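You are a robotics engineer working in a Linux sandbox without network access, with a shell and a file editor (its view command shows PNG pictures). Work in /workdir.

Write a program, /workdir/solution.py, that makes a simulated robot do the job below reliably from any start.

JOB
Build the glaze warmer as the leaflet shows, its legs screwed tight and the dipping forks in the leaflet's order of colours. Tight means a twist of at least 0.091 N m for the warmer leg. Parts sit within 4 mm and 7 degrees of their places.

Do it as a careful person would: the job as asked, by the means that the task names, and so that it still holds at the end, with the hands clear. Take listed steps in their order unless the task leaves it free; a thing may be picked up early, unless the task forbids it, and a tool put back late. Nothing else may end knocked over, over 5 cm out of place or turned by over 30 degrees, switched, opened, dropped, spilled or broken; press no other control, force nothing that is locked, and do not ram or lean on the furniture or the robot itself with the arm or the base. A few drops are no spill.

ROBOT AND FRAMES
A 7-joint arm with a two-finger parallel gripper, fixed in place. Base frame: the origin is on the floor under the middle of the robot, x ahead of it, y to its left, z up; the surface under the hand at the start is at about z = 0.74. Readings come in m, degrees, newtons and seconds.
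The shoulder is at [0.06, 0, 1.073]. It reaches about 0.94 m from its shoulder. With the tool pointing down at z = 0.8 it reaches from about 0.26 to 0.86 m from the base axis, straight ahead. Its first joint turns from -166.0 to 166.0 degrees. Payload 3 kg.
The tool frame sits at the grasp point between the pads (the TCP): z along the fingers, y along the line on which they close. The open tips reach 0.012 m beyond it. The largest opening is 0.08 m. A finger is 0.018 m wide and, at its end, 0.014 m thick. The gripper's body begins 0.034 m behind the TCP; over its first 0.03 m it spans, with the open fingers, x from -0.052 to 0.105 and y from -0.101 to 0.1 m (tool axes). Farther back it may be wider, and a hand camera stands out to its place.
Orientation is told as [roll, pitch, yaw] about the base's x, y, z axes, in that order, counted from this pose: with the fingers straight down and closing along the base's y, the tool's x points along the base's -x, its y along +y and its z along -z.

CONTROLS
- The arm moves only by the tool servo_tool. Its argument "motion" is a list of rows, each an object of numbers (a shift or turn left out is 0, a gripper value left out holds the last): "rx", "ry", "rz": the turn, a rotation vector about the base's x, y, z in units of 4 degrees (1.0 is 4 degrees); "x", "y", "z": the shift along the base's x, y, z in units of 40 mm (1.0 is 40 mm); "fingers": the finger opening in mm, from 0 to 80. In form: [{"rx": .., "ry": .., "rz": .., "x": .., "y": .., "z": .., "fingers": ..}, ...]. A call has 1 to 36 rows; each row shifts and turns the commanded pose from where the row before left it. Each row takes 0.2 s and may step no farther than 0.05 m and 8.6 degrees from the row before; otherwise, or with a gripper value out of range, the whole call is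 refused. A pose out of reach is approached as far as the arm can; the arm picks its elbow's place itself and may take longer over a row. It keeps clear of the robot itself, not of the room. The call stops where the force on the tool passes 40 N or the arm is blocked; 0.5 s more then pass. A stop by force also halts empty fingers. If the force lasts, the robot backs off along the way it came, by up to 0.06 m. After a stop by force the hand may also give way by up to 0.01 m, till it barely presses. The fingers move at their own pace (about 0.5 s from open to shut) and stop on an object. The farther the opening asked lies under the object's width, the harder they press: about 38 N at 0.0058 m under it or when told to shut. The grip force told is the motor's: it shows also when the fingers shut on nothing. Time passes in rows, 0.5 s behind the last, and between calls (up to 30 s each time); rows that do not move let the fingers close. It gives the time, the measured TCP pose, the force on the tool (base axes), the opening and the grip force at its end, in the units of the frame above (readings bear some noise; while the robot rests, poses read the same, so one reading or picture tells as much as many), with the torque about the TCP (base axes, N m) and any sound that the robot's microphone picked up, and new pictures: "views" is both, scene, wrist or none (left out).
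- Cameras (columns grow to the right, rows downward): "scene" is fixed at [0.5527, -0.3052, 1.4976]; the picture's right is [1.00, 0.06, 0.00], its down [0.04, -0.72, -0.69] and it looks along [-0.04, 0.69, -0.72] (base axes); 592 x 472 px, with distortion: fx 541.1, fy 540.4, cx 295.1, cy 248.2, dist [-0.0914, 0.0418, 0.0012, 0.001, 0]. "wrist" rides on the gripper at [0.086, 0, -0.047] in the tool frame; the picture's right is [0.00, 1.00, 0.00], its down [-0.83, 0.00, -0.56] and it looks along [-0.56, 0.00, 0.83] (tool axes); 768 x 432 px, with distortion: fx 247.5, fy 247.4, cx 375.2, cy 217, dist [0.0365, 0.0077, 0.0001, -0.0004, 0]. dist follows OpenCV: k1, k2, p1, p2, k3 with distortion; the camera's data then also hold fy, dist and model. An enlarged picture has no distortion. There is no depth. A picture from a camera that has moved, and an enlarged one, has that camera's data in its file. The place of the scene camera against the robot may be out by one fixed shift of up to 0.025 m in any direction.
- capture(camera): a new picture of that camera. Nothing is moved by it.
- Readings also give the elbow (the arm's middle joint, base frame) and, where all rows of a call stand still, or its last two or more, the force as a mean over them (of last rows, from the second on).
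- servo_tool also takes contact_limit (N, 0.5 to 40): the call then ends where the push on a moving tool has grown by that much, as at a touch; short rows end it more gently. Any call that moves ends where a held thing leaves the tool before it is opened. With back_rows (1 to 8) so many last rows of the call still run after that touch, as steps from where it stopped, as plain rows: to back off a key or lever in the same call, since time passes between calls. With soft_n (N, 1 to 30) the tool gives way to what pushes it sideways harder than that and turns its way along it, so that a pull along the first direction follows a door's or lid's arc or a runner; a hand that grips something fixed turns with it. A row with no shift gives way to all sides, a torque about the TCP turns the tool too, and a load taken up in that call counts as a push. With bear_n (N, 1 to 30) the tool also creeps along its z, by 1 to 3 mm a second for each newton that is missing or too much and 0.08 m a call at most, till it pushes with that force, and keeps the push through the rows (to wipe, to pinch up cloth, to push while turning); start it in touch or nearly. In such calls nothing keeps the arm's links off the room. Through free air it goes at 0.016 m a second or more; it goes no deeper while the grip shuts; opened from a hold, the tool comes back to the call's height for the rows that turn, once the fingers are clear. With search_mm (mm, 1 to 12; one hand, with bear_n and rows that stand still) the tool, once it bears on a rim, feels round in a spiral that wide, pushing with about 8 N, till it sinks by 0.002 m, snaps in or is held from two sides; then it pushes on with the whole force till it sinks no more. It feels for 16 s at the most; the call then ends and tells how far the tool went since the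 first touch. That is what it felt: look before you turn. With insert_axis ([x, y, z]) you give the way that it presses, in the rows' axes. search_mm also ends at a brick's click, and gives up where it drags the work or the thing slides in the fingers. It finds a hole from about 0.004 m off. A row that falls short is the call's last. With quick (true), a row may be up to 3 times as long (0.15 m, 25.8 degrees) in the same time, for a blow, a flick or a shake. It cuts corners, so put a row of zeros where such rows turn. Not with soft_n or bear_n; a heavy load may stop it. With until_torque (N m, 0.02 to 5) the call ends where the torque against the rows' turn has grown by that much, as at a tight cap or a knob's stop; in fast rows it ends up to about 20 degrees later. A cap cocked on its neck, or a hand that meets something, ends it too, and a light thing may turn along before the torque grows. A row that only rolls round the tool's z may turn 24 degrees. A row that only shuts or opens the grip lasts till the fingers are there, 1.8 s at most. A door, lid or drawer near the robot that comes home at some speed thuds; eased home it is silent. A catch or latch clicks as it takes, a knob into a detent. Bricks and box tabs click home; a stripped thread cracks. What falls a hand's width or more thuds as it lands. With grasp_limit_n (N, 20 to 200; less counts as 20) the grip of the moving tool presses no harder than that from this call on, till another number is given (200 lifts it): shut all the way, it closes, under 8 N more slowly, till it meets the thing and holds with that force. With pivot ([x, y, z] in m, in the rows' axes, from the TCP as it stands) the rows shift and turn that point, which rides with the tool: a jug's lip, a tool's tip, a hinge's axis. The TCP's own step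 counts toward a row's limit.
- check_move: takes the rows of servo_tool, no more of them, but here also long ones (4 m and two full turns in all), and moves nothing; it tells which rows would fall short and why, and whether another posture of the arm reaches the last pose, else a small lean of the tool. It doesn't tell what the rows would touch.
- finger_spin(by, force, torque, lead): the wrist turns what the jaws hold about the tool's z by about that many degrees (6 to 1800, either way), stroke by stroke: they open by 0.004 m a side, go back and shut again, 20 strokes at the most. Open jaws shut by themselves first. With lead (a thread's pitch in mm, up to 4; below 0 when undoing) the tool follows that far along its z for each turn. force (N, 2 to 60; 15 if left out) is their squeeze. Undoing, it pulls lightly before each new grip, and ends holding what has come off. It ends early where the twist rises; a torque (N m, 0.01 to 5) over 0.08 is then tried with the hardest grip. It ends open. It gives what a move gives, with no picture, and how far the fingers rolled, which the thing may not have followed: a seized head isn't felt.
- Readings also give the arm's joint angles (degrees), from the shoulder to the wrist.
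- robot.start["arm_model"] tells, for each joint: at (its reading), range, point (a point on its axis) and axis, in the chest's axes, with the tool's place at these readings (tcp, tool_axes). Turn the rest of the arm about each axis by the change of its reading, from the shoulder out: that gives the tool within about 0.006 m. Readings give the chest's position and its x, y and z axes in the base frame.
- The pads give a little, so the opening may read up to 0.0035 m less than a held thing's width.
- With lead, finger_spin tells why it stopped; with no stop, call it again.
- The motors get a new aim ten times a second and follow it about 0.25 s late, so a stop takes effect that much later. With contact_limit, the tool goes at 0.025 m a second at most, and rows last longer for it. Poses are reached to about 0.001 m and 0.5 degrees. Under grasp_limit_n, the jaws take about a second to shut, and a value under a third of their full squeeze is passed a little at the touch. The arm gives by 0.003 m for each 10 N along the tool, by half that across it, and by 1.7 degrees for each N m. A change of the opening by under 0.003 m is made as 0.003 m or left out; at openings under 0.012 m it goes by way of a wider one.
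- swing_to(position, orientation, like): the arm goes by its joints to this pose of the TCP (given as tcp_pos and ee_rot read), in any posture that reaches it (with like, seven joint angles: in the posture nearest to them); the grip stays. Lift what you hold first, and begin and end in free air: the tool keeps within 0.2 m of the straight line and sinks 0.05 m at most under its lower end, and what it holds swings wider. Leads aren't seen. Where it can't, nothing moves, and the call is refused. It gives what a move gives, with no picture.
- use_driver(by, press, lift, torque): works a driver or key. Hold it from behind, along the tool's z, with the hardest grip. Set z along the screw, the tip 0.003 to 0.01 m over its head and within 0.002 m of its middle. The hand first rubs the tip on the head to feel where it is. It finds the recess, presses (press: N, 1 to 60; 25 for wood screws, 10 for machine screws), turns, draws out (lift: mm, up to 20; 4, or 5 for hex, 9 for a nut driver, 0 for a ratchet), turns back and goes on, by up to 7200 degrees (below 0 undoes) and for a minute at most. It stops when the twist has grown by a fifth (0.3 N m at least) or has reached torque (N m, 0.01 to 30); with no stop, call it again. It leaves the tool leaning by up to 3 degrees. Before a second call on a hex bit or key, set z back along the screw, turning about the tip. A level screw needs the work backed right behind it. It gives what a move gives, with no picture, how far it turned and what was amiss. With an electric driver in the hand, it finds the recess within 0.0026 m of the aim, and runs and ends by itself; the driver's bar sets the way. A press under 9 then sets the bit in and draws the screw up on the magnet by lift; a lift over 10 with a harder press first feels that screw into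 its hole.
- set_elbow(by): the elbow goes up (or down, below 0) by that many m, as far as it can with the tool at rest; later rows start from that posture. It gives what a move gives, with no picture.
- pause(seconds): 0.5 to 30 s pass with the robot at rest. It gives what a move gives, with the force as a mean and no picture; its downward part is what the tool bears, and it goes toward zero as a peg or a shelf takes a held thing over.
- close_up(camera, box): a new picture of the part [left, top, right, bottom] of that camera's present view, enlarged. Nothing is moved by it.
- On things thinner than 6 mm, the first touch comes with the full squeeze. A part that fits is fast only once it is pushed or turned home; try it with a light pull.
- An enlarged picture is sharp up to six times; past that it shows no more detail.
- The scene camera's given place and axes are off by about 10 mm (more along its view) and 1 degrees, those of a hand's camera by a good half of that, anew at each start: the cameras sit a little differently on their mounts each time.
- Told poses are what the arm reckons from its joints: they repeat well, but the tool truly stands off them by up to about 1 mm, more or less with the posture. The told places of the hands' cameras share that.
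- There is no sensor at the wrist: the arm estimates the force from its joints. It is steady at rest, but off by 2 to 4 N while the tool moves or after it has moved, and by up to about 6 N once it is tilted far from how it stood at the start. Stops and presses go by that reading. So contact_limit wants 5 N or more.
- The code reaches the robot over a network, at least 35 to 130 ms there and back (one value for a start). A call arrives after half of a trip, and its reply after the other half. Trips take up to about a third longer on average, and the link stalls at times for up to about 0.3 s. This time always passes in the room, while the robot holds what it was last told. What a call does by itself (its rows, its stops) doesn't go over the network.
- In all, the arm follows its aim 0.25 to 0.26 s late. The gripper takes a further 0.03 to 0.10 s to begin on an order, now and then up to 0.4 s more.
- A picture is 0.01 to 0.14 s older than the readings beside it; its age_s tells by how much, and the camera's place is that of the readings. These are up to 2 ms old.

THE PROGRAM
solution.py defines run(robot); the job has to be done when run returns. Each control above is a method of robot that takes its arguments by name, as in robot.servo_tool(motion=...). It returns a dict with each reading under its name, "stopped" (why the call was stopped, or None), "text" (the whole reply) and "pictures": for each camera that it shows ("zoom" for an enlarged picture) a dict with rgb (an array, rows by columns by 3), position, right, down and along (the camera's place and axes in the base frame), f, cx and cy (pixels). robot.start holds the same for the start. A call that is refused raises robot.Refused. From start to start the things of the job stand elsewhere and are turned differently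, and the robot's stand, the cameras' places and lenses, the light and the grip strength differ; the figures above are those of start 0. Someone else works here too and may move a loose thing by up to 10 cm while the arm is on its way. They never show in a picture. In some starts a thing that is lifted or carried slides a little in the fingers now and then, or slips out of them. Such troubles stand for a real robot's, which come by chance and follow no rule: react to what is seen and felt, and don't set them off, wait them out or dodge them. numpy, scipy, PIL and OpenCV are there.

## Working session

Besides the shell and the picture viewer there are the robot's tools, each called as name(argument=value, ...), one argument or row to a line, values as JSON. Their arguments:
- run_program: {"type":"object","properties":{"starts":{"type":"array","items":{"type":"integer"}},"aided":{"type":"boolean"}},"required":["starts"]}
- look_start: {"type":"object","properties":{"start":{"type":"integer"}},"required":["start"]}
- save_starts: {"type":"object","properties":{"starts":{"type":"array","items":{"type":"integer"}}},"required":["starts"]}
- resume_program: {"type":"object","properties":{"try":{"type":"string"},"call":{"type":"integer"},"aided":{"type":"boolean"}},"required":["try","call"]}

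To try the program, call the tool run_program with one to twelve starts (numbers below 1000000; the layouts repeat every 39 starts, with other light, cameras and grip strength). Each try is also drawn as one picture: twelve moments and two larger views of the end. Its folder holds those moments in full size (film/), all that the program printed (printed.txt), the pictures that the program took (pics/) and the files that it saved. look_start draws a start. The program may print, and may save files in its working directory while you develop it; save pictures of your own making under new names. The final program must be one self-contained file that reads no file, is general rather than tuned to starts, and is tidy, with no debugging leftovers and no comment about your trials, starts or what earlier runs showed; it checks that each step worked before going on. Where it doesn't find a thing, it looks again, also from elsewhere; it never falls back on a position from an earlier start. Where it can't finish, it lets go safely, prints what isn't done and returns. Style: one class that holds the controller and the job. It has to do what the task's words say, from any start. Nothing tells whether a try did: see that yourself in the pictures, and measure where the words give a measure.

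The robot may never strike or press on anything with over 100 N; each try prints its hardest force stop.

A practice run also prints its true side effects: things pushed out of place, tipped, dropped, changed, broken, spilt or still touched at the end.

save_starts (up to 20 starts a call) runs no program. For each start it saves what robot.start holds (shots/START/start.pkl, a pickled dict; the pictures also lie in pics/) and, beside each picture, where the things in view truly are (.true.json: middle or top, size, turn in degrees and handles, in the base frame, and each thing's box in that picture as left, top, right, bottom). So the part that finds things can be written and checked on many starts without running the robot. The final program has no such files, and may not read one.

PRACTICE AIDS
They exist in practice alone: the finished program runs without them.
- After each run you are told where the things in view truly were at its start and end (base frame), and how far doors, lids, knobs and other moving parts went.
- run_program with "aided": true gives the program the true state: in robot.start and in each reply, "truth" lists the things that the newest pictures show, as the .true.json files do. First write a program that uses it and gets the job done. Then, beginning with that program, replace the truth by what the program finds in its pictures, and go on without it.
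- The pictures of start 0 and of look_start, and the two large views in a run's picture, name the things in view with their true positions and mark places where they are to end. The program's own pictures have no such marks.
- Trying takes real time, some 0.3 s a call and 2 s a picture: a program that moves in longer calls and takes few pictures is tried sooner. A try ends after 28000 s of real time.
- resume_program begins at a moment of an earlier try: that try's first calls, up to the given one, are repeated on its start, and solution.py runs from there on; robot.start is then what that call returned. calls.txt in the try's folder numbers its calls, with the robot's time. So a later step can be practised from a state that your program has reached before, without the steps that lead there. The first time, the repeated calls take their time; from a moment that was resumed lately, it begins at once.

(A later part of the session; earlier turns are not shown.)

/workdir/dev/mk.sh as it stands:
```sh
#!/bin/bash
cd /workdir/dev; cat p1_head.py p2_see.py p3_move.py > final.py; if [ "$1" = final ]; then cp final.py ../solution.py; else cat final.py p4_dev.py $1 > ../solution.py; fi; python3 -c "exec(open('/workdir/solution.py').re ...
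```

```bash
cd /workdir; sed -n 1,330p dev/p3_move.py
```

```text
    # ---- Moving ----

    def note(self, reply):
        """Takes the readings of a reply, and tells why the call was stopped, if it was."""
        self.reply = reply
        self.tool = frame(reply["tcp_pos"], tool_axes(*reply["ee_rot"][::-1]))
        self.opening = reply["gripper_width"]
        if self.held:
            self.held.pose = self.tool @ self.grip
        return reply.get("stopped")

    def follow(self, poses, opening=None, **options):
        """Takes the tool through the poses, one to a row, and tells why it stopped early, if it did."""
        rows = [row_between(a, b) for a, b in zip([self.tool] + poses, poses)]
        if opening is not None:
            rows[0]["fingers"] = opening / MM
        for first in range(0, len(rows), 36):
            stopped = self.note(self.robot.servo_tool(motion=rows[first:first + 36], **options))
            if self.held and (self.opening < MM or "left the tool" in (stopped or "")):
                thing, self.held = self.held, None
                self.lose(thing, "slipped out of the fingers")
            if stopped:
                return stopped
        return None

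    def move(self, *goals, opening=None):
        """Goes through free air, straight from goal to goal."""
        poses = [self.tool]
        for goal in goals:
            if goal is goals[-1] or np.abs(goal - poses[-1]).max() > 0.002:
                poses += path(poses[-1], goal)
        stopped = self.follow(poses[1:], opening)
        if stopped:
            raise RuntimeError(f"the arm was stopped: {stopped}")

    def feel_to(self, goal, force, stride):
        """Goes to the goal in short strides, and tells whether a touch ended that."""
        return bool(self.follow(path(self.tool, goal, stride, eased=False), contact_limit=force))

    def set_fingers(self, opening):
        for _ in range(3):
            if not self.note(self.robot.servo_tool(motion=[{"fingers": opening / MM}])):
                break

    def obstacles(self, but=None):
        return np.vstack([np.zeros((0, 3))] + [carry(thing.pose, thing.kind.cloud) for thing in self.things
                                               if thing is not but and thing is not self.held])

    def clearance(self, tool, opening, points, load=False):
        """How far the hand stays from the points that it reaches down to (0.03 m at most).

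        With load, the held thing counts too, and so does the height over lower points and the board.
        """
        parts = [(tool, np.vstack([HAND, finger_boxes(opening)]))]
        if slant_of(tool) > 20:
            parts.append((frame(wrist_of(tool), turn(bearing(tool[:3, 3]))), WRIST))
        if load and self.held:
            parts.append((tool @ self.grip, self.held.kind.bounds))
        lowest = min(carry(pose, corners(boxes))[:, 2].min() for pose, boxes in parts)
        points = points[(points[:, 2] > lowest - (0.03 if load else 0.5 * MM)) & (apart(points, tool[:3, 3]) < 0.3)]
        room = min(box_distance(boxes, local(pose, points)).min(initial=0.03) for pose, boxes in parts)
        return min(room, lowest - self.board) if load or lowest < self.board + 0.002 else room

    def route(self, goal, opening=None):
        """The corners of a level way to over the goal that clears all in its path; a load is kept low."""
        points, opening = self.obstacles(), max(self.opening, opening or 0)
        ways, straight = [[self.tool, goal]], path(self.tool, goal, 0.012, eased=False)
        far = max(map(stretch, straight)) > max(ARM_LENGTH - 0.01, stretch(self.tool), stretch(goal)) + MM
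        if far or (max(map(slant_of, straight)) > 32 and not all(map(supple, straight[:-1]))):
            ways = [[self.tool, at_ease(self.tool), at_ease(goal), goal]]
        elif self.held:
            side = np.cross(UP, unit(goal[:3, 3] - self.tool[:3, 3]))
            bends = [shifted(straight[int(share * len(straight))], aside * side)
                     for aside in (0.035, -0.035, 0.07, -0.07, 0.11, -0.11) for share in (0.3, 0.55, 0.8)]
            ways += [[self.tool, bend, goal] for bend in bends
                     if self.on_board(bend[:3, 3]) and stretch(bend) < ARM_LENGTH - 0.02]
        best, least = None, np.inf
        for way in ways:
            level = max(self.tool[2, 3], goal[2, 3])
            detour = 0.15 * sum(apart(a[:3, 3], b[:3, 3]) for a, b in zip(way, way[1:])) + 0.004 * len(way)
            for pose in way[:1] + [pose for a, b in zip(way, way[1:]) for pose in path(a, b, 0.012, eased=False)]:
                while level + detour < least and self.clearance(at_level(pose, level), opening, points, True) < 0.015:
                    level += 0.005
            if level + detour < least:
                best, least = [at_level(pose, level) for pose in way], level + detour
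        return best

    def travel(self, goal, opening=None):
        route = self.route(goal, opening)
        if opening is not None and route[0][2, 3] > self.tool[2, 3] + MM:
            self.move(route[0])
        self.move(*route, goal, opening=opening)

    def look_at(self, point, distance, yaw=None, pitch=10):
        """Sets the hand camera on the point, as nearly from the given side as the arm can."""
        yaw, points = bearing(point) if yaw is None else yaw, self.obstacles()
        for farther, lean, aside in product((0, 0.05, 0.1), range(0, 50, 10), (0, 20, -20)):
            axes = tool_axes(yaw + aside, pitch - lean)
            tool = frame(point - axes @ (CAMERA_PLACE + (distance + farther) * CAMERA_VIEW), axes)
            if reachable(tool) and stretch(tool) < ARM_LENGTH - 0.01 and self.clearance(tool, 0.08, points, True) > 0.02:
                return self.travel(tool, None if self.held else 0.08)
        raise RuntimeError("a place to look at is out of reach")

    # ---- Taking stock ----

    @property
    def middle(self):
        return carry(self.base.pose, MM * np.array([55.0, 0, 0]))

    @property
    def outward(self):
        """The heading across the base, away from the robot."""
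        return bearing(self.middle) + wrap(2 * (yaw_of(self.base.pose) + 90 - bearing(self.middle))) / 2

    def on_board(self, place):
        return cv2.pointPolygonTest(self.floor, place[:2].tolist(), True) > 0.025

    def first_views(self):
        yield self.wide
        yield self.view(self.robot.start["pictures"]["scene"], on_hand=False)
        ahead = bearing(self.tool[:3, 3])
        for aside in (0, 30, -30, 60, -60, 90, -90):
            self.look_at(SHOULDER * [1, 1, 0] + 0.6 * heading(ahead + aside) + WORKTOP * UP, 0.42)
            yield self.capture()

    def find_base(self):
        """Finds the base, and with its help the camera's place on the hand."""
        for view in self.first_views():
            pose = self.spot_base(view, (-0.9, -1), (1, 1), 0.004)
            if pose is None:
                continue
            self.base.pose = pose
            self.look_at(self.middle, 0.33, self.outward, 15)
            pose = self.spot_base(self.capture(), self.middle - 0.3, self.middle + 0.3, 0.002)
            if pose is None:
                continue
            self.base.pose, self.things, views = pose, [self.base], []
            for distance, aside, pitch in ((0.33, 0, 15), (0.28, 0, 30), (0.3, -80, 10), (0.3, 100, 10), (0.22, 0, -5)):
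                self.look_at(self.middle, distance, self.outward + aside, pitch)
                views.append(self.close_up(carry(self.base.pose, self.base.kind.points), 0.02))
            if self.calibrate(views):
                return
            self.things, self.mount = [], np.eye(4)
        raise RuntimeError("the base was not found")

    def read_leaflet(self):
        """Reads the forks' order off the leaflet's plan."""
        for aside, back in ((0, 0), (0.1, 0.04), (-0.1, 0.04), (0.25, 0), (-0.25, 0)):
            place = self.middle + aside * heading(self.outward - 90) - back * heading(self.outward) + 0.24 * UP
            self.travel(frame(place, tool_axes(self.outward, -25)), 0.08)
            view = self.capture()
            red = self.coloured(view.rgb, "red").astype(np.uint8)
            grey = cv2.blur(self.coloured(view.rgb, "grey").astype(np.float32), (51, 51))
            spots = [centre for centre, area in blobs(cv2.morphologyEx(red, cv2.MORPH_OPEN, np.ones((7, 7))), 80)]
            for centre in sorted(spots, key=lambda centre: -grey[int(centre[1]), int(centre[0])])[:4]:
                plan = self.read_plan(self.enlarge(centre - [80, 40], centre + [80, 40]))
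                if plan:
                    self.fork_order = plan[0]
                    self.things.append(self.thing("leaflet", plan[1]))
                    return
        raise RuntimeError("the leaflet could not be read")

    def look_round(self):
        """Sets of views: of the place where a part was lost, then of the whole board."""
        if self.lost_at is not None:
            views = []
            for aside, radius in ((0, 0.13), (70, 0.15), (-60, 0.25)):
                self.look_at(self.lost_at, 0.2 + radius, bearing(self.lost_at) + aside)
                views.append(self.close_up(self.lost_at + radius * circle(12)))
                yield views
        for places, aside in (((-0.28, 0, 0.28), 0), ((0.42, 0.14, -0.14, -0.42), 20), ((-0.35, -0.1, 0.1, 0.35), -30)):
            views = []
            for along in places:
                place = self.middle + along * heading(self.outward - 90) + 0.11 * heading(self.outward)
                self.look_at(place, 0.37, self.outward + aside, 0)
                views.append(self.enlarge((115, 5), (635, 297)))
            yield views

    def missing(self):
        return {name: count - len(self.named(name)) for name, count in PARTS.items() if len(self.named(name)) < count}

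    def survey(self):
        """Finds the parts that aren't accounted for."""
        rounds = self.look_round()
        while self.missing():
            views = next(rounds, None)
            if views is None:
                raise RuntimeError("not found: " + ", ".join(self.missing()))
            for name, count in self.missing().items():
                rod = KINDS[name].slim and self.floor is not None
                poses = self.detect_rod(views, name) if rod else self.detect(views, name, count)
                self.things += [self.thing(name, pose) for pose in poses]

    def note_racks(self):
        """Adds the racks that the parts stand in, and the stretch of board that all of them span."""
        for rack, names in (("leg rack", ["leg"]), ("fork rack", [colour + " fork" for colour in FORK_COLOURS])):
            row = np.array([thing.pose[:3, 3] for name in names for thing in self.named(name)])
            x, y, _ = np.linalg.svd(row - row.mean(0))[2][0]
            pose = frame(row.mean(0), turn(np.degrees(np.arctan2(y, x))))
            self.things.append(self.thing(rack, at_level(pose, self.board)))
        self.things.append(self.thing("plate rest", at_level(self.named("plate")[0].pose, self.board)))
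        self.floor = cv2.convexHull(np.float32([point[:2] for thing in self.things if thing.name != "leaflet"
                                                for point in ([thing.pose[:3, 3]] if len(thing.kind.tubes)
                                                              else carry(thing.pose, corners(thing.kind.boxes)))]))

    def lose(self, thing, how):
        """Strikes a part off the stock, so that it is looked for again, and breaks off the work."""
        self.lost_at = at_level(thing.pose, self.board)[:3, 3]
        self.things = [other for other in self.things if other is not thing]
        raise RuntimeError(f"the {thing.name} {how}")

    def track_base(self):
        """Finds the base again, with all that it bears, within 0.12 m of where it was."""
        mark, span = next((plate for plate in self.named("plate") if plate.seat), self.base), steps(-0.12, 0.12, 0.006)
        for aside in (0, 40, -40):
            self.look_at(self.middle, 0.38, self.outward + aside, 20)
            view, pose = self.close_up(self.middle + 0.2 * circle(12)), mark.pose
            for _ in range(2):
                pose, share = self.settle([view], mark, self.settle([view], mark, pose, 0.008)[0], 0.003)
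                if share > 0.7:
                    return self.shift(self.base, at_level(pose, mark.pose[2, 3]) @ np.linalg.inv(mark.pose) @ self.base.pose)
                turned = [mark.pose @ frame([0, 0, 0], turn(angle)) for angle in range(-30, 31, 3)]
                pose = self.best_of([view], mark, mark.pose, [
                    self.best_of([view], mark, pose, [shifted(pose, [x, y, 0]) for x in span for y in span], 0.003)
                    for pose in turned], 0.003)
        raise RuntimeError("the base was not found again")

    # ---- Choosing a grasp ----

    def effort(self, tool, opening, points):
        """How awkward it is for the arm to come down to the pose; infinite where it can't."""
        room = 0.03 if reachable(tool) and supple(tool) else 0.0
        for higher in (0, 0.012, 0.025, 0.05) if slant_of(tool) > 8 else (0,):
            if room >= 0.002:
                room = min(room, self.clearance(shifted(tool, higher * UP), opening, points))
        if room < 0.002:
            return np.inf
        aside = abs(angles_of(tool)[0] - bearing(tool[:3, 3]))
        return 30 * max(0.0, 1 - room / 0.014) ** 2 + 300 * max(0.0, stretch(tool) - 0.69) + aside / 45

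    def plan(self, thing, seats, leans, ways=grasps):
        """The hold and the one of the seats that suit both taking the thing and setting it; or None."""
        points, best, least = self.obstacles(but=thing), None, np.inf
        for lean in (side * lean for lean in leans for side in ((-1, 1) if lean else (1,))):
            odd = 0.6 * abs(abs(lean) - leans[0])
            holds = ways(thing.kind, lean) if odd < least else []
            taking = [odd + self.effort(thing.pose @ held.reach, jaws(held, 5), points) for held in holds]
            for index in np.argsort(taking)[:150 // len(seats)]:
                held = holds[index]
                for seat in seats if taking[index] < least else ():
                    total = taking[index] + self.effort(seat @ held.shut, jaws(held, thing.kind.spare), points)
                    if total < least:
                        best, least = (held, seat), total
        return best

    def free_spot(self, thing, *needs):
        """An empty place on the board near the thing, with room for one hold of each of the needs."""
        points, kind, best, least = self.obstacles(but=thing), thing.kind, None, np.inf
        grid = floor_grid(self.floor[:, 0].min(0), self.floor[:, 0].max(0), 0.012).reshape(-1, 3) + self.board * UP
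        ground = points * [1, 1, 0] + (self.board + 0.007) * UP
        for place in grid[np.argsort(apart(grid, thing.pose[:3, 3]))]:
            way = (15 if kind.slim else 40) * apart(place, thing.pose[:3, 3])
            if way > least:
                break
            if apart(place, SHOULDER) > 0.76 or not self.on_board(place):
                continue
            poses = [frame(place, thing.pose[:3, :3])]
            if kind.slim:
                middle = frame(MM * np.array([kind.width / 2, 0, -np.mean(kind.body)]))
                poses = [laid(place, -heading(bearing(place) + aside)) @ middle for aside in (0, -30, -60, -90, 180)]
            for pose in poses:
                room = box_distance(kind.bounds, local(pose, ground)).min()
                cost = way + 300 * max(0.0, 0.035 - room) if room > 0.012 else np.inf
                for holds in needs:
                    if cost < least:
                        cost += min(self.effort(pose @ held.reach, jaws(held, 5), points) for held in holds)
                if cost < least:
                    best, least = pose, cost
        return best

    # ---- Taking and setting ----

    def locate(self, thing):
        """Measures where a thing under the hand lies, and tells how far that is from where it was noted."""
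        kind = thing.kind
        sweep = np.hypot(*kind.cloud[:, :2].T).max() * circle(12) + kind.top * UP
        view = self.close_up(carry(thing.pose, np.vstack([kind.cloud, sweep])))
        pose, share = (self.settle_rod if fallen(thing.pose) else self.settle)([view], thing, thing.pose, 0.008)
        if share < 0.6:
            self.lose(thing, "is not where it was")
        off, thing.pose, thing.home = misfit(kind, pose, thing.pose), pose, pose
        return off

    def take(self, thing, held, seat):
        """Grips the thing and lifts it to carry it to the seat; False if it lies otherwise than was planned for."""
        kind, planned = thing.kind, thing.pose
        for _ in range(4):
            self.travel(at_level(thing.pose @ held.reach, top_of(thing) + 0.04), jaws(held, 5))
            off = self.locate(thing)
            if misfit(kind, thing.pose, planned) > 0.012:
                return False
            if off < 0.005:
                break
        tool = thing.pose @ held.reach
        self.move(at_level(tool, top_of(thing) + 0.022))
        if not self.feel_to(tool, 8, 0.004) and held.raised:
            self.feel_to(shifted(tool, -held.raised * thing.pose[:3, 0]), 6, 0.001)
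        if self.tool[2, 3] > tool[2, 3] + 0.003:
            self.things = [other for other in self.things if other.seat or other.kind.slim or other.name not in PARTS]
            self.lose(thing, "could not be reached for something in the way")
        self.set_fingers(0)
        if not max(MM, held.width - 0.004) < self.opening < held.width + 0.004:
            self.lose(thing, "was missed by the fingers")
        self.held, self.hold, self.grip = thing, held, np.linalg.inv(held.shut)
        self.grip[[0, 2], 3] += local(self.tool, tool[:3, 3])[[0, 2]]
        self.follow(path(self.tool, shifted(self.tool, 0.012 * UP), 0.004))
        self.move(self.route(self.over(seat))[0])
        self.see_grip(self.close_up(self.reach_of_held()))
        if local(thing.pose, self.tool[:3, 3])[2] - held.shut[2, 3] > kind.slack * MM:
            raise RuntimeError(f"the {thing.name} slid too far in the fingers")
        return True

    def over(self, seat):
        """The tool's pose that holds the held thing a little over the mouth of this seat."""
        return shifted(seat @ np.linalg.inv(self.grip), (self.held.kind.entry * MM + 0.016) * UP)

    def reach_of_held(self):
        """Points that span the held thing, also if it has slid."""
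        points = carry(self.held.pose, self.held.kind.points)
```

```bash
cd /workdir; sed -n 331,620p dev/p3_move.py; cat dev/p4_dev.py
```

```text
        return np.vstack([points, points - self.held.kind.slack * MM * UP])

    def see_grip(self, view):
        """Measures how the held thing sits in the fingers, be it slid or tipped."""
        def best(pose, *ranges):
            held = np.linalg.inv(pads) @ pose
            return self.best_of([view], thing, pose, [
                shifted(pads @ frame([x * MM, y * MM, 0], turn(0, tip)) @ held, -sunk * MM * UP)
                for x, y, sunk, tip in product(*ranges)], 0.5 * MM)

        thing, kind, pads = self.held, self.held.kind, self.tool @ frame(PAD_MIDDLE * UP)
        grooved = kind.slim and not self.hold.raised
        across = [0] if grooved else steps(-2, 2, 1)
        slid = best(thing.pose, across, steps(-3, 3, 0.75), steps(-4, kind.top / MM - kind.tips, 0.8), [0])
        tipped = best(slid, across, [0], steps(-6, 6, 0.8), steps(-15, 15, 1.5))
        fits = []
        for pose, play, doubt in ((thing.pose, 0.3, 0), (slid, 0.3, 0.02), (tipped, 2, 0.12 if grooved else 0.04)):
            spread = (0.7 if grooved else 1.5, 1.0, 1.5, play, play if grooved else 3, 0 if kind.round else 2)
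            pose, share = self.refine([view], thing, pose, spread, pads)
            fits.append((share - doubt, pose))
        share, thing.pose = max(fits, key=lambda fit: fit[0])
        self.grip = np.linalg.inv(self.tool) @ thing.pose
        return share

    def see_support(self, view, support, place):
        """Measures where the thing stands that takes a part at this place, if the view shows enough of it."""
        if self.visible(view, support, support.pose).sum() < 30:
            return support.pose
        pivot, pose = frame(carry(support.pose, place[:3, 3])), support.pose
        spread = (1.5, 1.5, 0.7, 0.2, 0.2, 0 if support.kind.round else 0.5)
        for _ in range(2):
            pose, share = self.refine([view], support, pose, spread, pivot, windows=(2.5, 1.5, 1.0, 0.7, 0.5))
            if share > 0.7:
                self.shift(support, levelled(pose, support.pose[2, 3]))
                return pose
            pose = self.settle([view], support, support.pose, 0.005)[0]
        raise RuntimeError(f"the {support.name} is not where it was")

    def shift(self, thing, pose):
        """Notes a thing's new pose, and that of all that sits on it."""
        change, thing.pose = pose @ np.linalg.inv(thing.pose), pose
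        for other in self.things:
            if other.seat and other.seat[0] is thing:
                self.shift(other, change @ other.pose)

    def line_up(self, support, place):
        """Brings the held thing over its seat, and gives the tool's pose that seats it."""
        thing, seat = self.held, support.pose @ place
        self.travel(self.over(seat))
        for _ in range(4):
            mouth = seat[:3, 3] + thing.kind.entry * MM * UP + 0.03 * circle(8)
            view = self.close_up(np.vstack([self.reach_of_held(), mouth]))
            self.see_grip(view)
            seat = self.see_support(view, support, place) @ place
            goal = self.over(frame(seat[:3, 3], (support.pose @ place)[:3, :3]))
            if thing.kind.slim and slant_of(goal) < 1.5:
                plumb = frame(goal[:3, 3], tool_axes(angles_of(goal)[0]))
                goal = shifted(plumb, ((goal - plumb) @ self.grip)[:3, 3])
            askew = np.linalg.norm(angles_of(goal) - angles_of(self.tool))
            if askew < 0.8 and apart(goal[:3, 3], self.tool[:3, 3]) < 0.002:
                break
            self.move(goal)
        return shifted(self.tool, seat[:3, 3] - thing.pose[:3, 3])

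    def let_go(self, thing):
        self.held = None
        self.set_fingers(jaws(self.hold, thing.kind.spare))
        self.move(at_level(self.tool, top_of(thing) + 0.04))

    def set_down(self, pose):
        thing = self.held
        if fallen(pose):
            self.feel_to(shifted(self.line_up(self.ground, pose), -0.002 * UP), 6, 0.003)
        else:
            self.insert(self.ground, pose)
        thing.pose = pose
        self.let_go(thing)

    def free_hand(self):
        """Puts back what is held, else lowers it till it rests, and draws the hand back."""
        try:
            if self.held:
                self.set_down(self.held.home)
        except (RuntimeError, self.robot.Refused):
            if self.held:
                self.feel_to(shifted(self.tool, (self.board - self.held.pose[2, 3]) * UP), 6, 0.004)
        self.held = None
        self.set_fingers(min(0.08, self.opening + 0.008))
        self.move(at_level(self.tool, max(self.tool[2, 3], self.board + 0.2)))

    def insert(self, support, place):
        """Lowers the held thing into its seat."""
        thing, entry = self.held, self.held.kind.entry * MM
        for _ in range(4):
            goal = self.line_up(support, place)
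            level = (goal @ self.grip)[2, 3] + min(0.002, entry / 2)
            if not self.feel_to(shifted(goal, (entry + 0.003) * UP), 7, 0.004):
                self.feel_to(shifted(goal, -0.002 * UP), 7, 0.0015)
            if thing.pose[2, 3] > level:
                self.follow([self.tool] * 2, bear_n=8, search_mm=3, insert_axis=[0, 0, -1])
            if self.hold.raised:
                self.see_grip(self.close_up(carry(thing.pose, thing.kind.points)))
            if thing.pose[2, 3] < level:
                return
        raise RuntimeError(f"the {thing.name} did not go into its seat")

    def free_sweep(self, leg, seat):
        """The tool's pose from which to turn a leg at this seat, and the angle of a stroke."""
        place = carry(seat, grasps(leg.kind, 0)[0].shut[:3, 3])
        yaws, points = bearing(place) + np.arange(-70, 171, 10), self.obstacles(but=leg)
        free = [self.clearance(frame(place, tool_axes(yaw)), 0.026, points) > 0.004 for yaw in yaws]
        sweeps = [(yaws[last], 10 * (last - first)) for last in range(len(yaws))
                  for first in range(max(0, last - 15), last) if all(free[first:last + 1])]
        if not sweeps:
            raise RuntimeError("there is no room to turn the leg")
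        start, stroke = max(sweeps, key=lambda sweep: (sweep[1], -abs(sweep[0] - angles_of(self.tool)[0])))
        return frame(place, tool_axes(start)), stroke

    def screw_tight(self, leg):
        """Turns a leg that stands in its hole, stroke by stroke, till it is tight."""
        start, stroke = self.free_sweep(leg, leg.pose)
        if np.linalg.norm(start[:3, 3] - self.tool[:3, 3]) > 0.006 or slant_of(self.tool) > 1.5:
            self.set_fingers(0.026)
            self.travel(shifted(start, 0.055 * UP))
            self.locate(leg)
            start, stroke = self.free_sweep(leg, leg.pose)
            self.move(shifted(start, 0.045 * UP))
            if self.feel_to(start, 8, 0.004):
                raise RuntimeError("the fingers met something on their way to the leg")
        for turned in range(0, 360 * (THREAD_TURNS + 2), stroke):
            torque = TIGHT * (1.5 if turned < 360 * (THREAD_TURNS + 1) else 1.15)
            stopped = self.note(self.robot.finger_spin(by=stroke, force=15, torque=torque, lead=THREAD_PITCH))
            if stopped:
                leg.tight = "torque" in stopped
                break
            self.move(frame(self.tool[:3, 3], start[:3, :3]))
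        self.let_go(leg)
        if not leg.tight:
            leg.seat = None
            raise RuntimeError("the leg did not come tight")
        leg.pose = leg.seat[0].pose @ leg.seat[1]

    def plan_nearer(self, thing):
        """A plan to move a thing that stands too far out or too hemmed in to an open place; or None."""
        spot, leans = self.free_spot(thing, grasps(thing.kind, 0)[::3]), (0, 5, 10, 15, 20, 25, 30)
        seats = [] if spot is None else all_turns(spot) if thing.kind.round else [spot]
        return seats and (self.plan(thing, seats, leans) or self.plan(thing, seats, leans, pinches))

    def plan_relaying(self, thing, seats):
        """A plan to lay a fallen rod where a hold that suits one of the seats can take it; or None."""
        kind, points = thing.kind, self.obstacles(but=thing)
        holds = [held for lean in (45, 50, 55, 40) for held in slants(kind, -lean)[::-1]
                 if any(self.effort(seat @ held.shut, jaws(held, 3), points) < 15 for seat in seats)]
        spot = self.free_spot(thing, holds[:4], slants(kind, 90)[2:3] + slants(kind, -90)[2:3]) if holds else None
        plans = (self.plan(thing, [spot], (90, 75, 105, 60, 120, 45, 135), partial(slants, skew=skew))
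                 for skew in (0, 15, -15, 30, -30, 45, -45) if spot is not None)
        return next(filter(None, plans), None)

    # ---- The job ----

    def put_in(self, thing, support, place):
        """Sets a loose part at that place of the support, or first where it is to be had; False if neither can be."""
        loosed = support.pose @ shifted(place, thing.kind.drop * MM * UP)
        seats = all_turns(loosed) if thing.kind.round else [loosed]
        if fallen(thing.pose):
            plan = self.plan(thing, seats, (45, 40, 50, 35, 55, 25, 15), slants)
        else:
            plan = self.plan(thing, seats, (0,) if thing.kind.slim else (0, 5, 10, 15))
        if not plan:
            plan = self.plan_relaying(thing, seats) if fallen(thing.pose) else self.plan_nearer(thing)
            if plan and self.take(thing, *plan):
                self.set_down(plan[1])
            return bool(plan)
        held, seat = plan
        if thing.name == "leg" and not fallen(thing.pose):
            start, _ = self.free_sweep(thing, loosed)
            seat = frame(loosed[:3, 3], (start @ np.linalg.inv(held.shut))[:3, :3])
        if self.take(thing, held, seat):
            self.insert(support, np.linalg.inv(support.pose) @ seat)
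            self.held, thing.pose, thing.seat = None, support.pose @ place, (support, place)
            if thing.name == "leg":
                thing.pose = shifted(thing.pose, thing.kind.drop * MM * UP)
            else:
                self.let_go(thing)
        return True

    def advance(self, name, support, place):
        """Does the next thing toward seating a part of that name, and tells whether it is seen to sit there."""
        self.survey()
        for thing in self.named(name):
            if thing.seat and thing.seat[1] is place:
                if name == "leg" and not thing.tight:
                    self.screw_tight(thing)
                self.confirm(thing)
                return True
        loose = sorted((thing for thing in self.named(name) if not thing.seat),
                       key=lambda thing: (not fallen(thing.pose), apart(thing.pose[:3, 3], self.middle)))
        if not any(self.put_in(thing, support, place) for thing in loose):
            raise RuntimeError(f"the {name} can't be reached")
        return False

    def fit(self, name, support, place):
        """Works till a part of that name is seen to sit at that place of the support."""
        troubles, upset = 0, False
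        for _ in range(20):
            try:
                if upset:
                    self.free_hand()
                    self.track_base()
                    upset = False
                if self.advance(name, support, place):
                    return
            except (RuntimeError, self.robot.Refused) as trouble:
                troubles, upset = troubles + 1, True
                if troubles > 6:
                    raise
                print(f"Trying again, as {trouble}.")
        raise RuntimeError(f"the {name} is not in its place")

    def confirm(self, thing):
        """Checks that the part sits in its seat, from more sides if the first view leaves a doubt."""
        kind, seen = thing.kind, None
        for aside in (None, 0, 70, -70):
            if aside is not None:
                self.look_at(thing.pose[:3, 3], 0.16 + kind.top, self.outward + aside)
            view = self.close_up(carry(thing.pose, kind.cloud))
            for pose in (thing.pose, None):
                pose = self.settle([view], thing, thing.pose, 0.01)[0] if pose is None else pose
                pose, share = self.refine([view], thing, pose, (2, 2, 1, 2, 2, 0 if kind.round else 3),
                                          windows=(3, 2, 1.2, 0.7, 0.5))
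                if share > 0.65:
                    if misfit(kind, pose, thing.pose) < 0.004:
                        return
                    seen = pose
        if thing.tight:
            raise RuntimeError("the leg does not stand true")
        if seen is None:
            self.lose(thing, "is not seen in its seat")
        thing.pose, thing.seat = seen, None
        raise RuntimeError(f"the {thing.name} sits askew")

    def steps(self):
        """The leaflet's steps: each part, what takes it, and its place on that."""
        rack = local(self.base.pose, self.named("leg rack")[0].pose[:3, 3])[:2] / MM
        steps = [("leg", "base", x, y, -6) for x, y in sorted(LEG_HOLES, key=lambda hole: -apart(hole, rack))]
        steps += [("holder", "base", 0, 0, -RECESS), ("tealight", "holder", 0, 0, HOLDER_FLOOR),
                  ("screen", "holder", 0, 0, RECESS), ("plate", "base", 0, 0, PLATE_TOP)]
        steps += [("cup", "base", x, y, -RECESS) for x, y in CUP_HOLES]
        steps += [("pot", "plate", 0, 0, -14), ("lid", "pot", 0, 0, 44)]
        steps += [(colour + " fork", "plate", x, y, -55) for colour, (x, y) in zip(self.fork_order, FORK_HOLES)]
        return [(name, support, frame(MM * np.array(place, float))) for name, support, *place in steps]

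    def build(self):
        left = ["all of the job"]
        try:
            self.find_base()
            self.read_leaflet()
            self.survey()
            self.note_racks()
            steps = self.steps()
            for index, (name, support, place) in enumerate(steps):
                left = [step[0] for step in steps[index:]]
                self.fit(name, self.named(support)[0], place)
            left = ["the last check"]
            self.look_at(self.middle + 0.08 * UP, 0.24, self.outward + 90)
            for name, support, place in steps:
                if name not in ("leg", "holder", "tealight", "screen"):
                    self.fit(name, self.named(support)[0], place)
            print("The glaze warmer is built.")
        except (RuntimeError, self.robot.Refused) as trouble:
            print(f"Stopped, as {trouble}. Not done: {', '.join(left)}.")
        try:
            self.free_hand()
        except (RuntimeError, self.robot.Refused) as trouble:
            print(f"The hand could not be drawn back, as {trouble}.")



def run(robot):
    GlazeWarmer(robot).build()


# ==== development hooks ====
import time as _time, os as _os, pickle as _pickle, traceback as _tb
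np.set_printoptions(suppress=True, precision=2, linewidth=200)
_T0 = _time.time()
_out = print
def print(*a):
    with open('log.txt', 'a') as f: _out(*a, file=f)
def _p(pose): return f"{np.round(pose[:3,3]*1000,1)} yaw {yaw_of(pose):.1f} lean {lean_of(pose):.1f}"
class _Spy:
    def __init__(s, robot): s.r = robot; s.start = robot.start; s.Refused = robot.Refused; s.n = 0; s.pics = 0
    def __getattr__(s, name):
        f = getattr(s.r, name)
        def call(**kw):
            r = f(**kw); s.n += 1; s.pics += name in ('capture', 'close_up')
            k = {a: b for a, b in kw.items() if a != 'motion'}
            if 'tcp_pos' in r:
                print(f"   #{s.n} t{r['clock']:.0f} {name} {len(kw.get('motion', []))} {k} -> {np.array(r['tcp_pos'])*1000} {r['ee_rot']} F{r['force']} T{r['torque']} w{r['gripper_width']*1000:.1f}" + (f" J{np.round(r['joint angles']).astype(int)}" if np.hypot(*r['ee_rot'][:2]) > 20 else '') + (f" STOP {r['stopped']}" if r['stopped'] else ''))
                if name != 'servo_tool' or 'search_mm' in kw or 'sound' in r['text'].lower() or 'out of reach' in r['text']:
                    print('      TEXT', ' | '.join(l for l in r['text'].splitlines() if not l.startswith(('clock','tcp_pos','ee_rot','force:','torque:','gripper_w','finger_force','joint','elbow','chest','truth'))))
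            else: print(f"   #{s.n} {name} {k}")
            return r
        return call
def _hook(name, before=None, after=None):
    f = getattr(GlazeWarmer, name)
    def g(self, *a, **k):
        if before:
            t = before(self, *a, **k)
            if t: print(t)
        r = f(self, *a, **k)
        if after: print(after(self, r, *a, **k))
        return r
    setattr(GlazeWarmer, name, g)
def _draw(self, view, pairs, tag):
    im = view.rgb[..., ::-1].copy()
    for thing, pose in pairs:
        pts = outline(thing.kind, pose, view.pose[:3, 3])[0][self.visible(view, thing, pose)]
        for u in project(view, pts): cv2.circle(im, (int(u[0]*16), int(u[1]*16)), 16, (0, 255, 0), -1, cv2.LINE_AA, 4)
    cv2.imwrite(f"o{self.robot.n:03d}_{tag}.jpg", im)
_SN = []
def _snap(s, tag, thing):
    ix = lambda t: next((i for i, o in enumerate(s.things) if o is t), None)
    _SN.append(dict(tag=tag, call=s.robot.n, pic=s.robot.pics, mount=s.mount, slate=s.slate, tool=s.tool, opening=s.opening, thing=ix(thing), held=ix(s.held), grip=s.grip, hold=s.hold,
                    things=[(t.name, t.pose.copy(), t.seat and (ix(t.seat[0]), t.seat[1])) for t in s.things], floor=getattr(s, 'floor', None)))
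    _pickle.dump(_SN, open('snaps.pkl', 'wb'))
def _sup(s, r, view, support, place):
    _draw(s, view, [(s.held, s.held.pose), (support, r)], s.held.name.replace(' ', '_'))
    return f"  support {support.name} n {s.visible(view, support, r).sum()} share {s.refine([view], support, r, (.1,.1,.1,0,0,0), windows=(.5,))[1]:.2f} shift {(carry(r, place[:3,3])-carry(s._old, place[:3,3]))*1000} dyaw {wrap(yaw_of(r)-yaw_of(s._old)):.2f}; held-seat {(s.held.pose[:3,3]-carry(r, place[:3,3]))*1000} lean {lean_of(s.held.pose):.2f}"
_EV = []
def _ev(s, t):
    _EV.append(f"#{s.robot.n} {t}"); return '!!' + t
_hook('calibrate', after=lambda s, r, v: f"CAL {r} mount {s.mount[:3,3]*1000} {Rotation.from_matrix(s.mount[:3,:3]).as_rotvec(degrees=True)} base {_p(s.base.pose)} slate {s.slate}")
_hook('read_leaflet', after=lambda s, r: f"ORDER {s.fork_order} {_p(s.named('leaflet')[0].pose)}")
_hook('note_racks', after=lambda s, r: 'SURVEY ' + '; '.join(f"{t.name} {np.round(t.pose[:2,3]*1000)}" for t in s.things))
_hook('detect', before=lambda s, v, n, c: s.floor is not None and (_snap(s, 'detect', None) or ''), after=lambda s, r, v, n, c: f"  detect {n} {[_p(p) for p in r]}")
_hook('detect_rod', before=lambda s, v, n: _snap(s, 'detect', None) or '', after=lambda s, r, v, n: f"  detect_rod {n} {[_p(p) for p in r]}")
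_hook('free_spot', after=lambda s, r, t, *n: f"  spot {r is not None and _p(r)}")
_hook('settle_rod', after=lambda s, r, v, t, p, w: f"  settle_rod {len(v)} share {r[1]:.2f} misfit {misfit(t.kind, r[0], p)*1000:.1f} {_p(r[0])}")
_hook('fit', before=lambda s, n, *a: f"FIT {n} real {_time.time()-_T0:.0f}s")
_hook('plan', after=lambda s, r, t, seat, *l: f"  plan {t.name} " + (f"pick {angles_of(t.pose@r[0].reach)} put {angles_of(r[1]@r[0].shut)} at z {r[0].shut[2,3]*1000:.0f}" if r else 'None'))
_hook('take', before=lambda s, t, g, seat: f"  take {t.name} at {_p(t.pose)}", after=lambda s, r, t, g, seat: f"  took {r}")
_hook('lose', before=lambda s, t, how: _ev(s, f"{t.name} {how} (lift {(t.pose[2,3]-t.home[2,3])*1000:.0f} way {apart(t.pose[:3,3],t.home[:3,3])*1000:.0f})"))
_hook('plan_nearer', before=lambda s, t: f"!!bring_near {t.name} from {_p(t.pose)}")
_hook('plan_relaying', before=lambda s, t, x: _snap(s, 'relay', t) or _ev(s, 'relay'))
_hook('track_base', before=lambda s: f"!!track_base from {_p(s.base.pose)}", after=lambda s, r: f"!!base {_p(s.base.pose)}")
def _g0(s, v): _snap(s, 'grip', s.held); s._g = s.grip.copy(); return ''
def _g1(s, r, v):
    d = (s.grip[:3,3] - s._g[:3,3]) * 1000; a = np.degrees(Rotation.from_matrix(s.grip[:3,:3] @ s._g[:3,:3].T).as_rotvec()); t = s.held
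    if np.abs(d).max() > 3.2 or r < 0.7 or np.abs(a).max() > 2.5:
        _draw(s, v, [(t, t.pose)], 'slid'); print(_ev(s, f"{t.name} slid {np.round(d)} {np.round(a)} sh{r:.2f} lift {(t.pose[2,3]-t.home[2,3])*1000:.0f} way {apart(t.pose[:3,3],t.home[:3,3])*1000:.0f}"))
    return f"  grip share {r:.2f} {s.grip[:3,3]*1000} axis {np.degrees(s.grip[:2,2])}"
_hook('see_grip', before=_g0, after=_g1)
_hook('see_support', before=lambda s, v, sup, pl: setattr(s, '_old', sup.pose) or '', after=_sup)
_hook('line_up', after=lambda s, r, *a: f"  goal {r[:3,3]*1000}")
_refine = GlazeWarmer.refine
def _r(s, views, t, pose, spread, pivot=None, windows=(1.5, 1.0, 0.7, 0.5)):
    r = _refine(s, views, t, pose, spread, pivot, windows)
    if spread[:5] == (2, 2, 1, 2, 2):
        _snap(s, 'confirm', t); print(f"  CONFIRM {t.name} share {r[1]:.2f} off {(r[0][:3,3]-t.pose[:3,3])*1000} lean {lean_of(r[0]):.1f} dyaw {wrap(yaw_of(r[0])-yaw_of(t.pose)):.1f} misfit {misfit(t.kind, r[0], t.pose)*1000:.1f}")
        if r[1] <= .65 or misfit(t.kind, r[0], t.pose) >= .004: _draw(s, views[0], [(t, r[0])], 'doubt'); _ev(s, f"doubt {t.name} {r[1]:.2f} {misfit(t.kind, r[0], t.pose)*1000:.0f}")
    return r
GlazeWarmer.refine = _r
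_settle = GlazeWarmer.settle
def _s(self, views, thing, pose, within, depths=(0,)):
    if any(thing is t for t in self.things) and thing.name != 'base': _snap(self, 'settle', thing)
    r = _settle(self, views, thing, pose, within, depths)
    if any(thing is t for t in self.things) and thing.name != 'base': print(f"  settle {thing.name} share {r[1]:.2f} shift {(r[0][:3,3]-pose[:3,3])*1000}")
    return r
GlazeWarmer.settle = _s
_follow = GlazeWarmer.follow
def _f(s, poses, opening=None, **o):
    if 'search_mm' in o: _ev(s, 'search ' + s.held.name)
    return _follow(s, poses, opening, **o)
GlazeWarmer.follow = _f
_log = print
def print(*a):
    _log(*a)
    if str(a[0]).startswith(('Trying', 'Stopped', 'The hand')) and not (_EV and a[0][21:40] in _EV[-1]) and 'DROP' not in a[0]: _EV.append(a[0].replace('Trying again, as the', '>'))
_run = run
def run(robot):
    try: _run(_Spy(robot))
    except Exception as e: print(_tb.format_exc()[-1500:]); _out('EXC', repr(e))
    robot.capture(camera='wrist'); robot.capture(camera='scene')
    print(f"END real {_time.time()-_T0:.0f}s"); _out(' | '.join(_EV)[:900]); print('EVENTS', ' | '.join(_EV))
```

```bash
cd /workdir; dev/mk.sh; cat dev/lg.sh; cat dev/truth.py | head -50
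```

```text
1592 ../solution.py
#!/bin/bash
# lg.sh dir [from-pattern] : condensed log
grep -v '^   #.*close_up' /workdir/runs/$1/log.txt | sed -n "/${2:-FIT leg}/,\$p" | grep -v '#.* {} ->.*w[0-9.]*$' | grep -v "TEXT mean force.*strokes: 1$" | sed 's/STOP stopped in row \([0-9]*\): the force on the tool changed.*/TOUCH\1/; s/ T\[[^]]*\]//; s/servo_tool/sv/; s/contact_limit/cl/; s/  */ /g' | grep -v 'finger_spin.*w[0-9.]*$' | cut -c1-${3:-200}
import json,numpy as np
def truth(i):
    T={}
    for c in ('scene','wrist'):
        for t in json.load(open(f'/workdir/shots/{i%39}/pics/000_{c}.true.json'))['things']:
            T[(t['name'],tuple(t['centre']))]=t
    return list(T.values())
```

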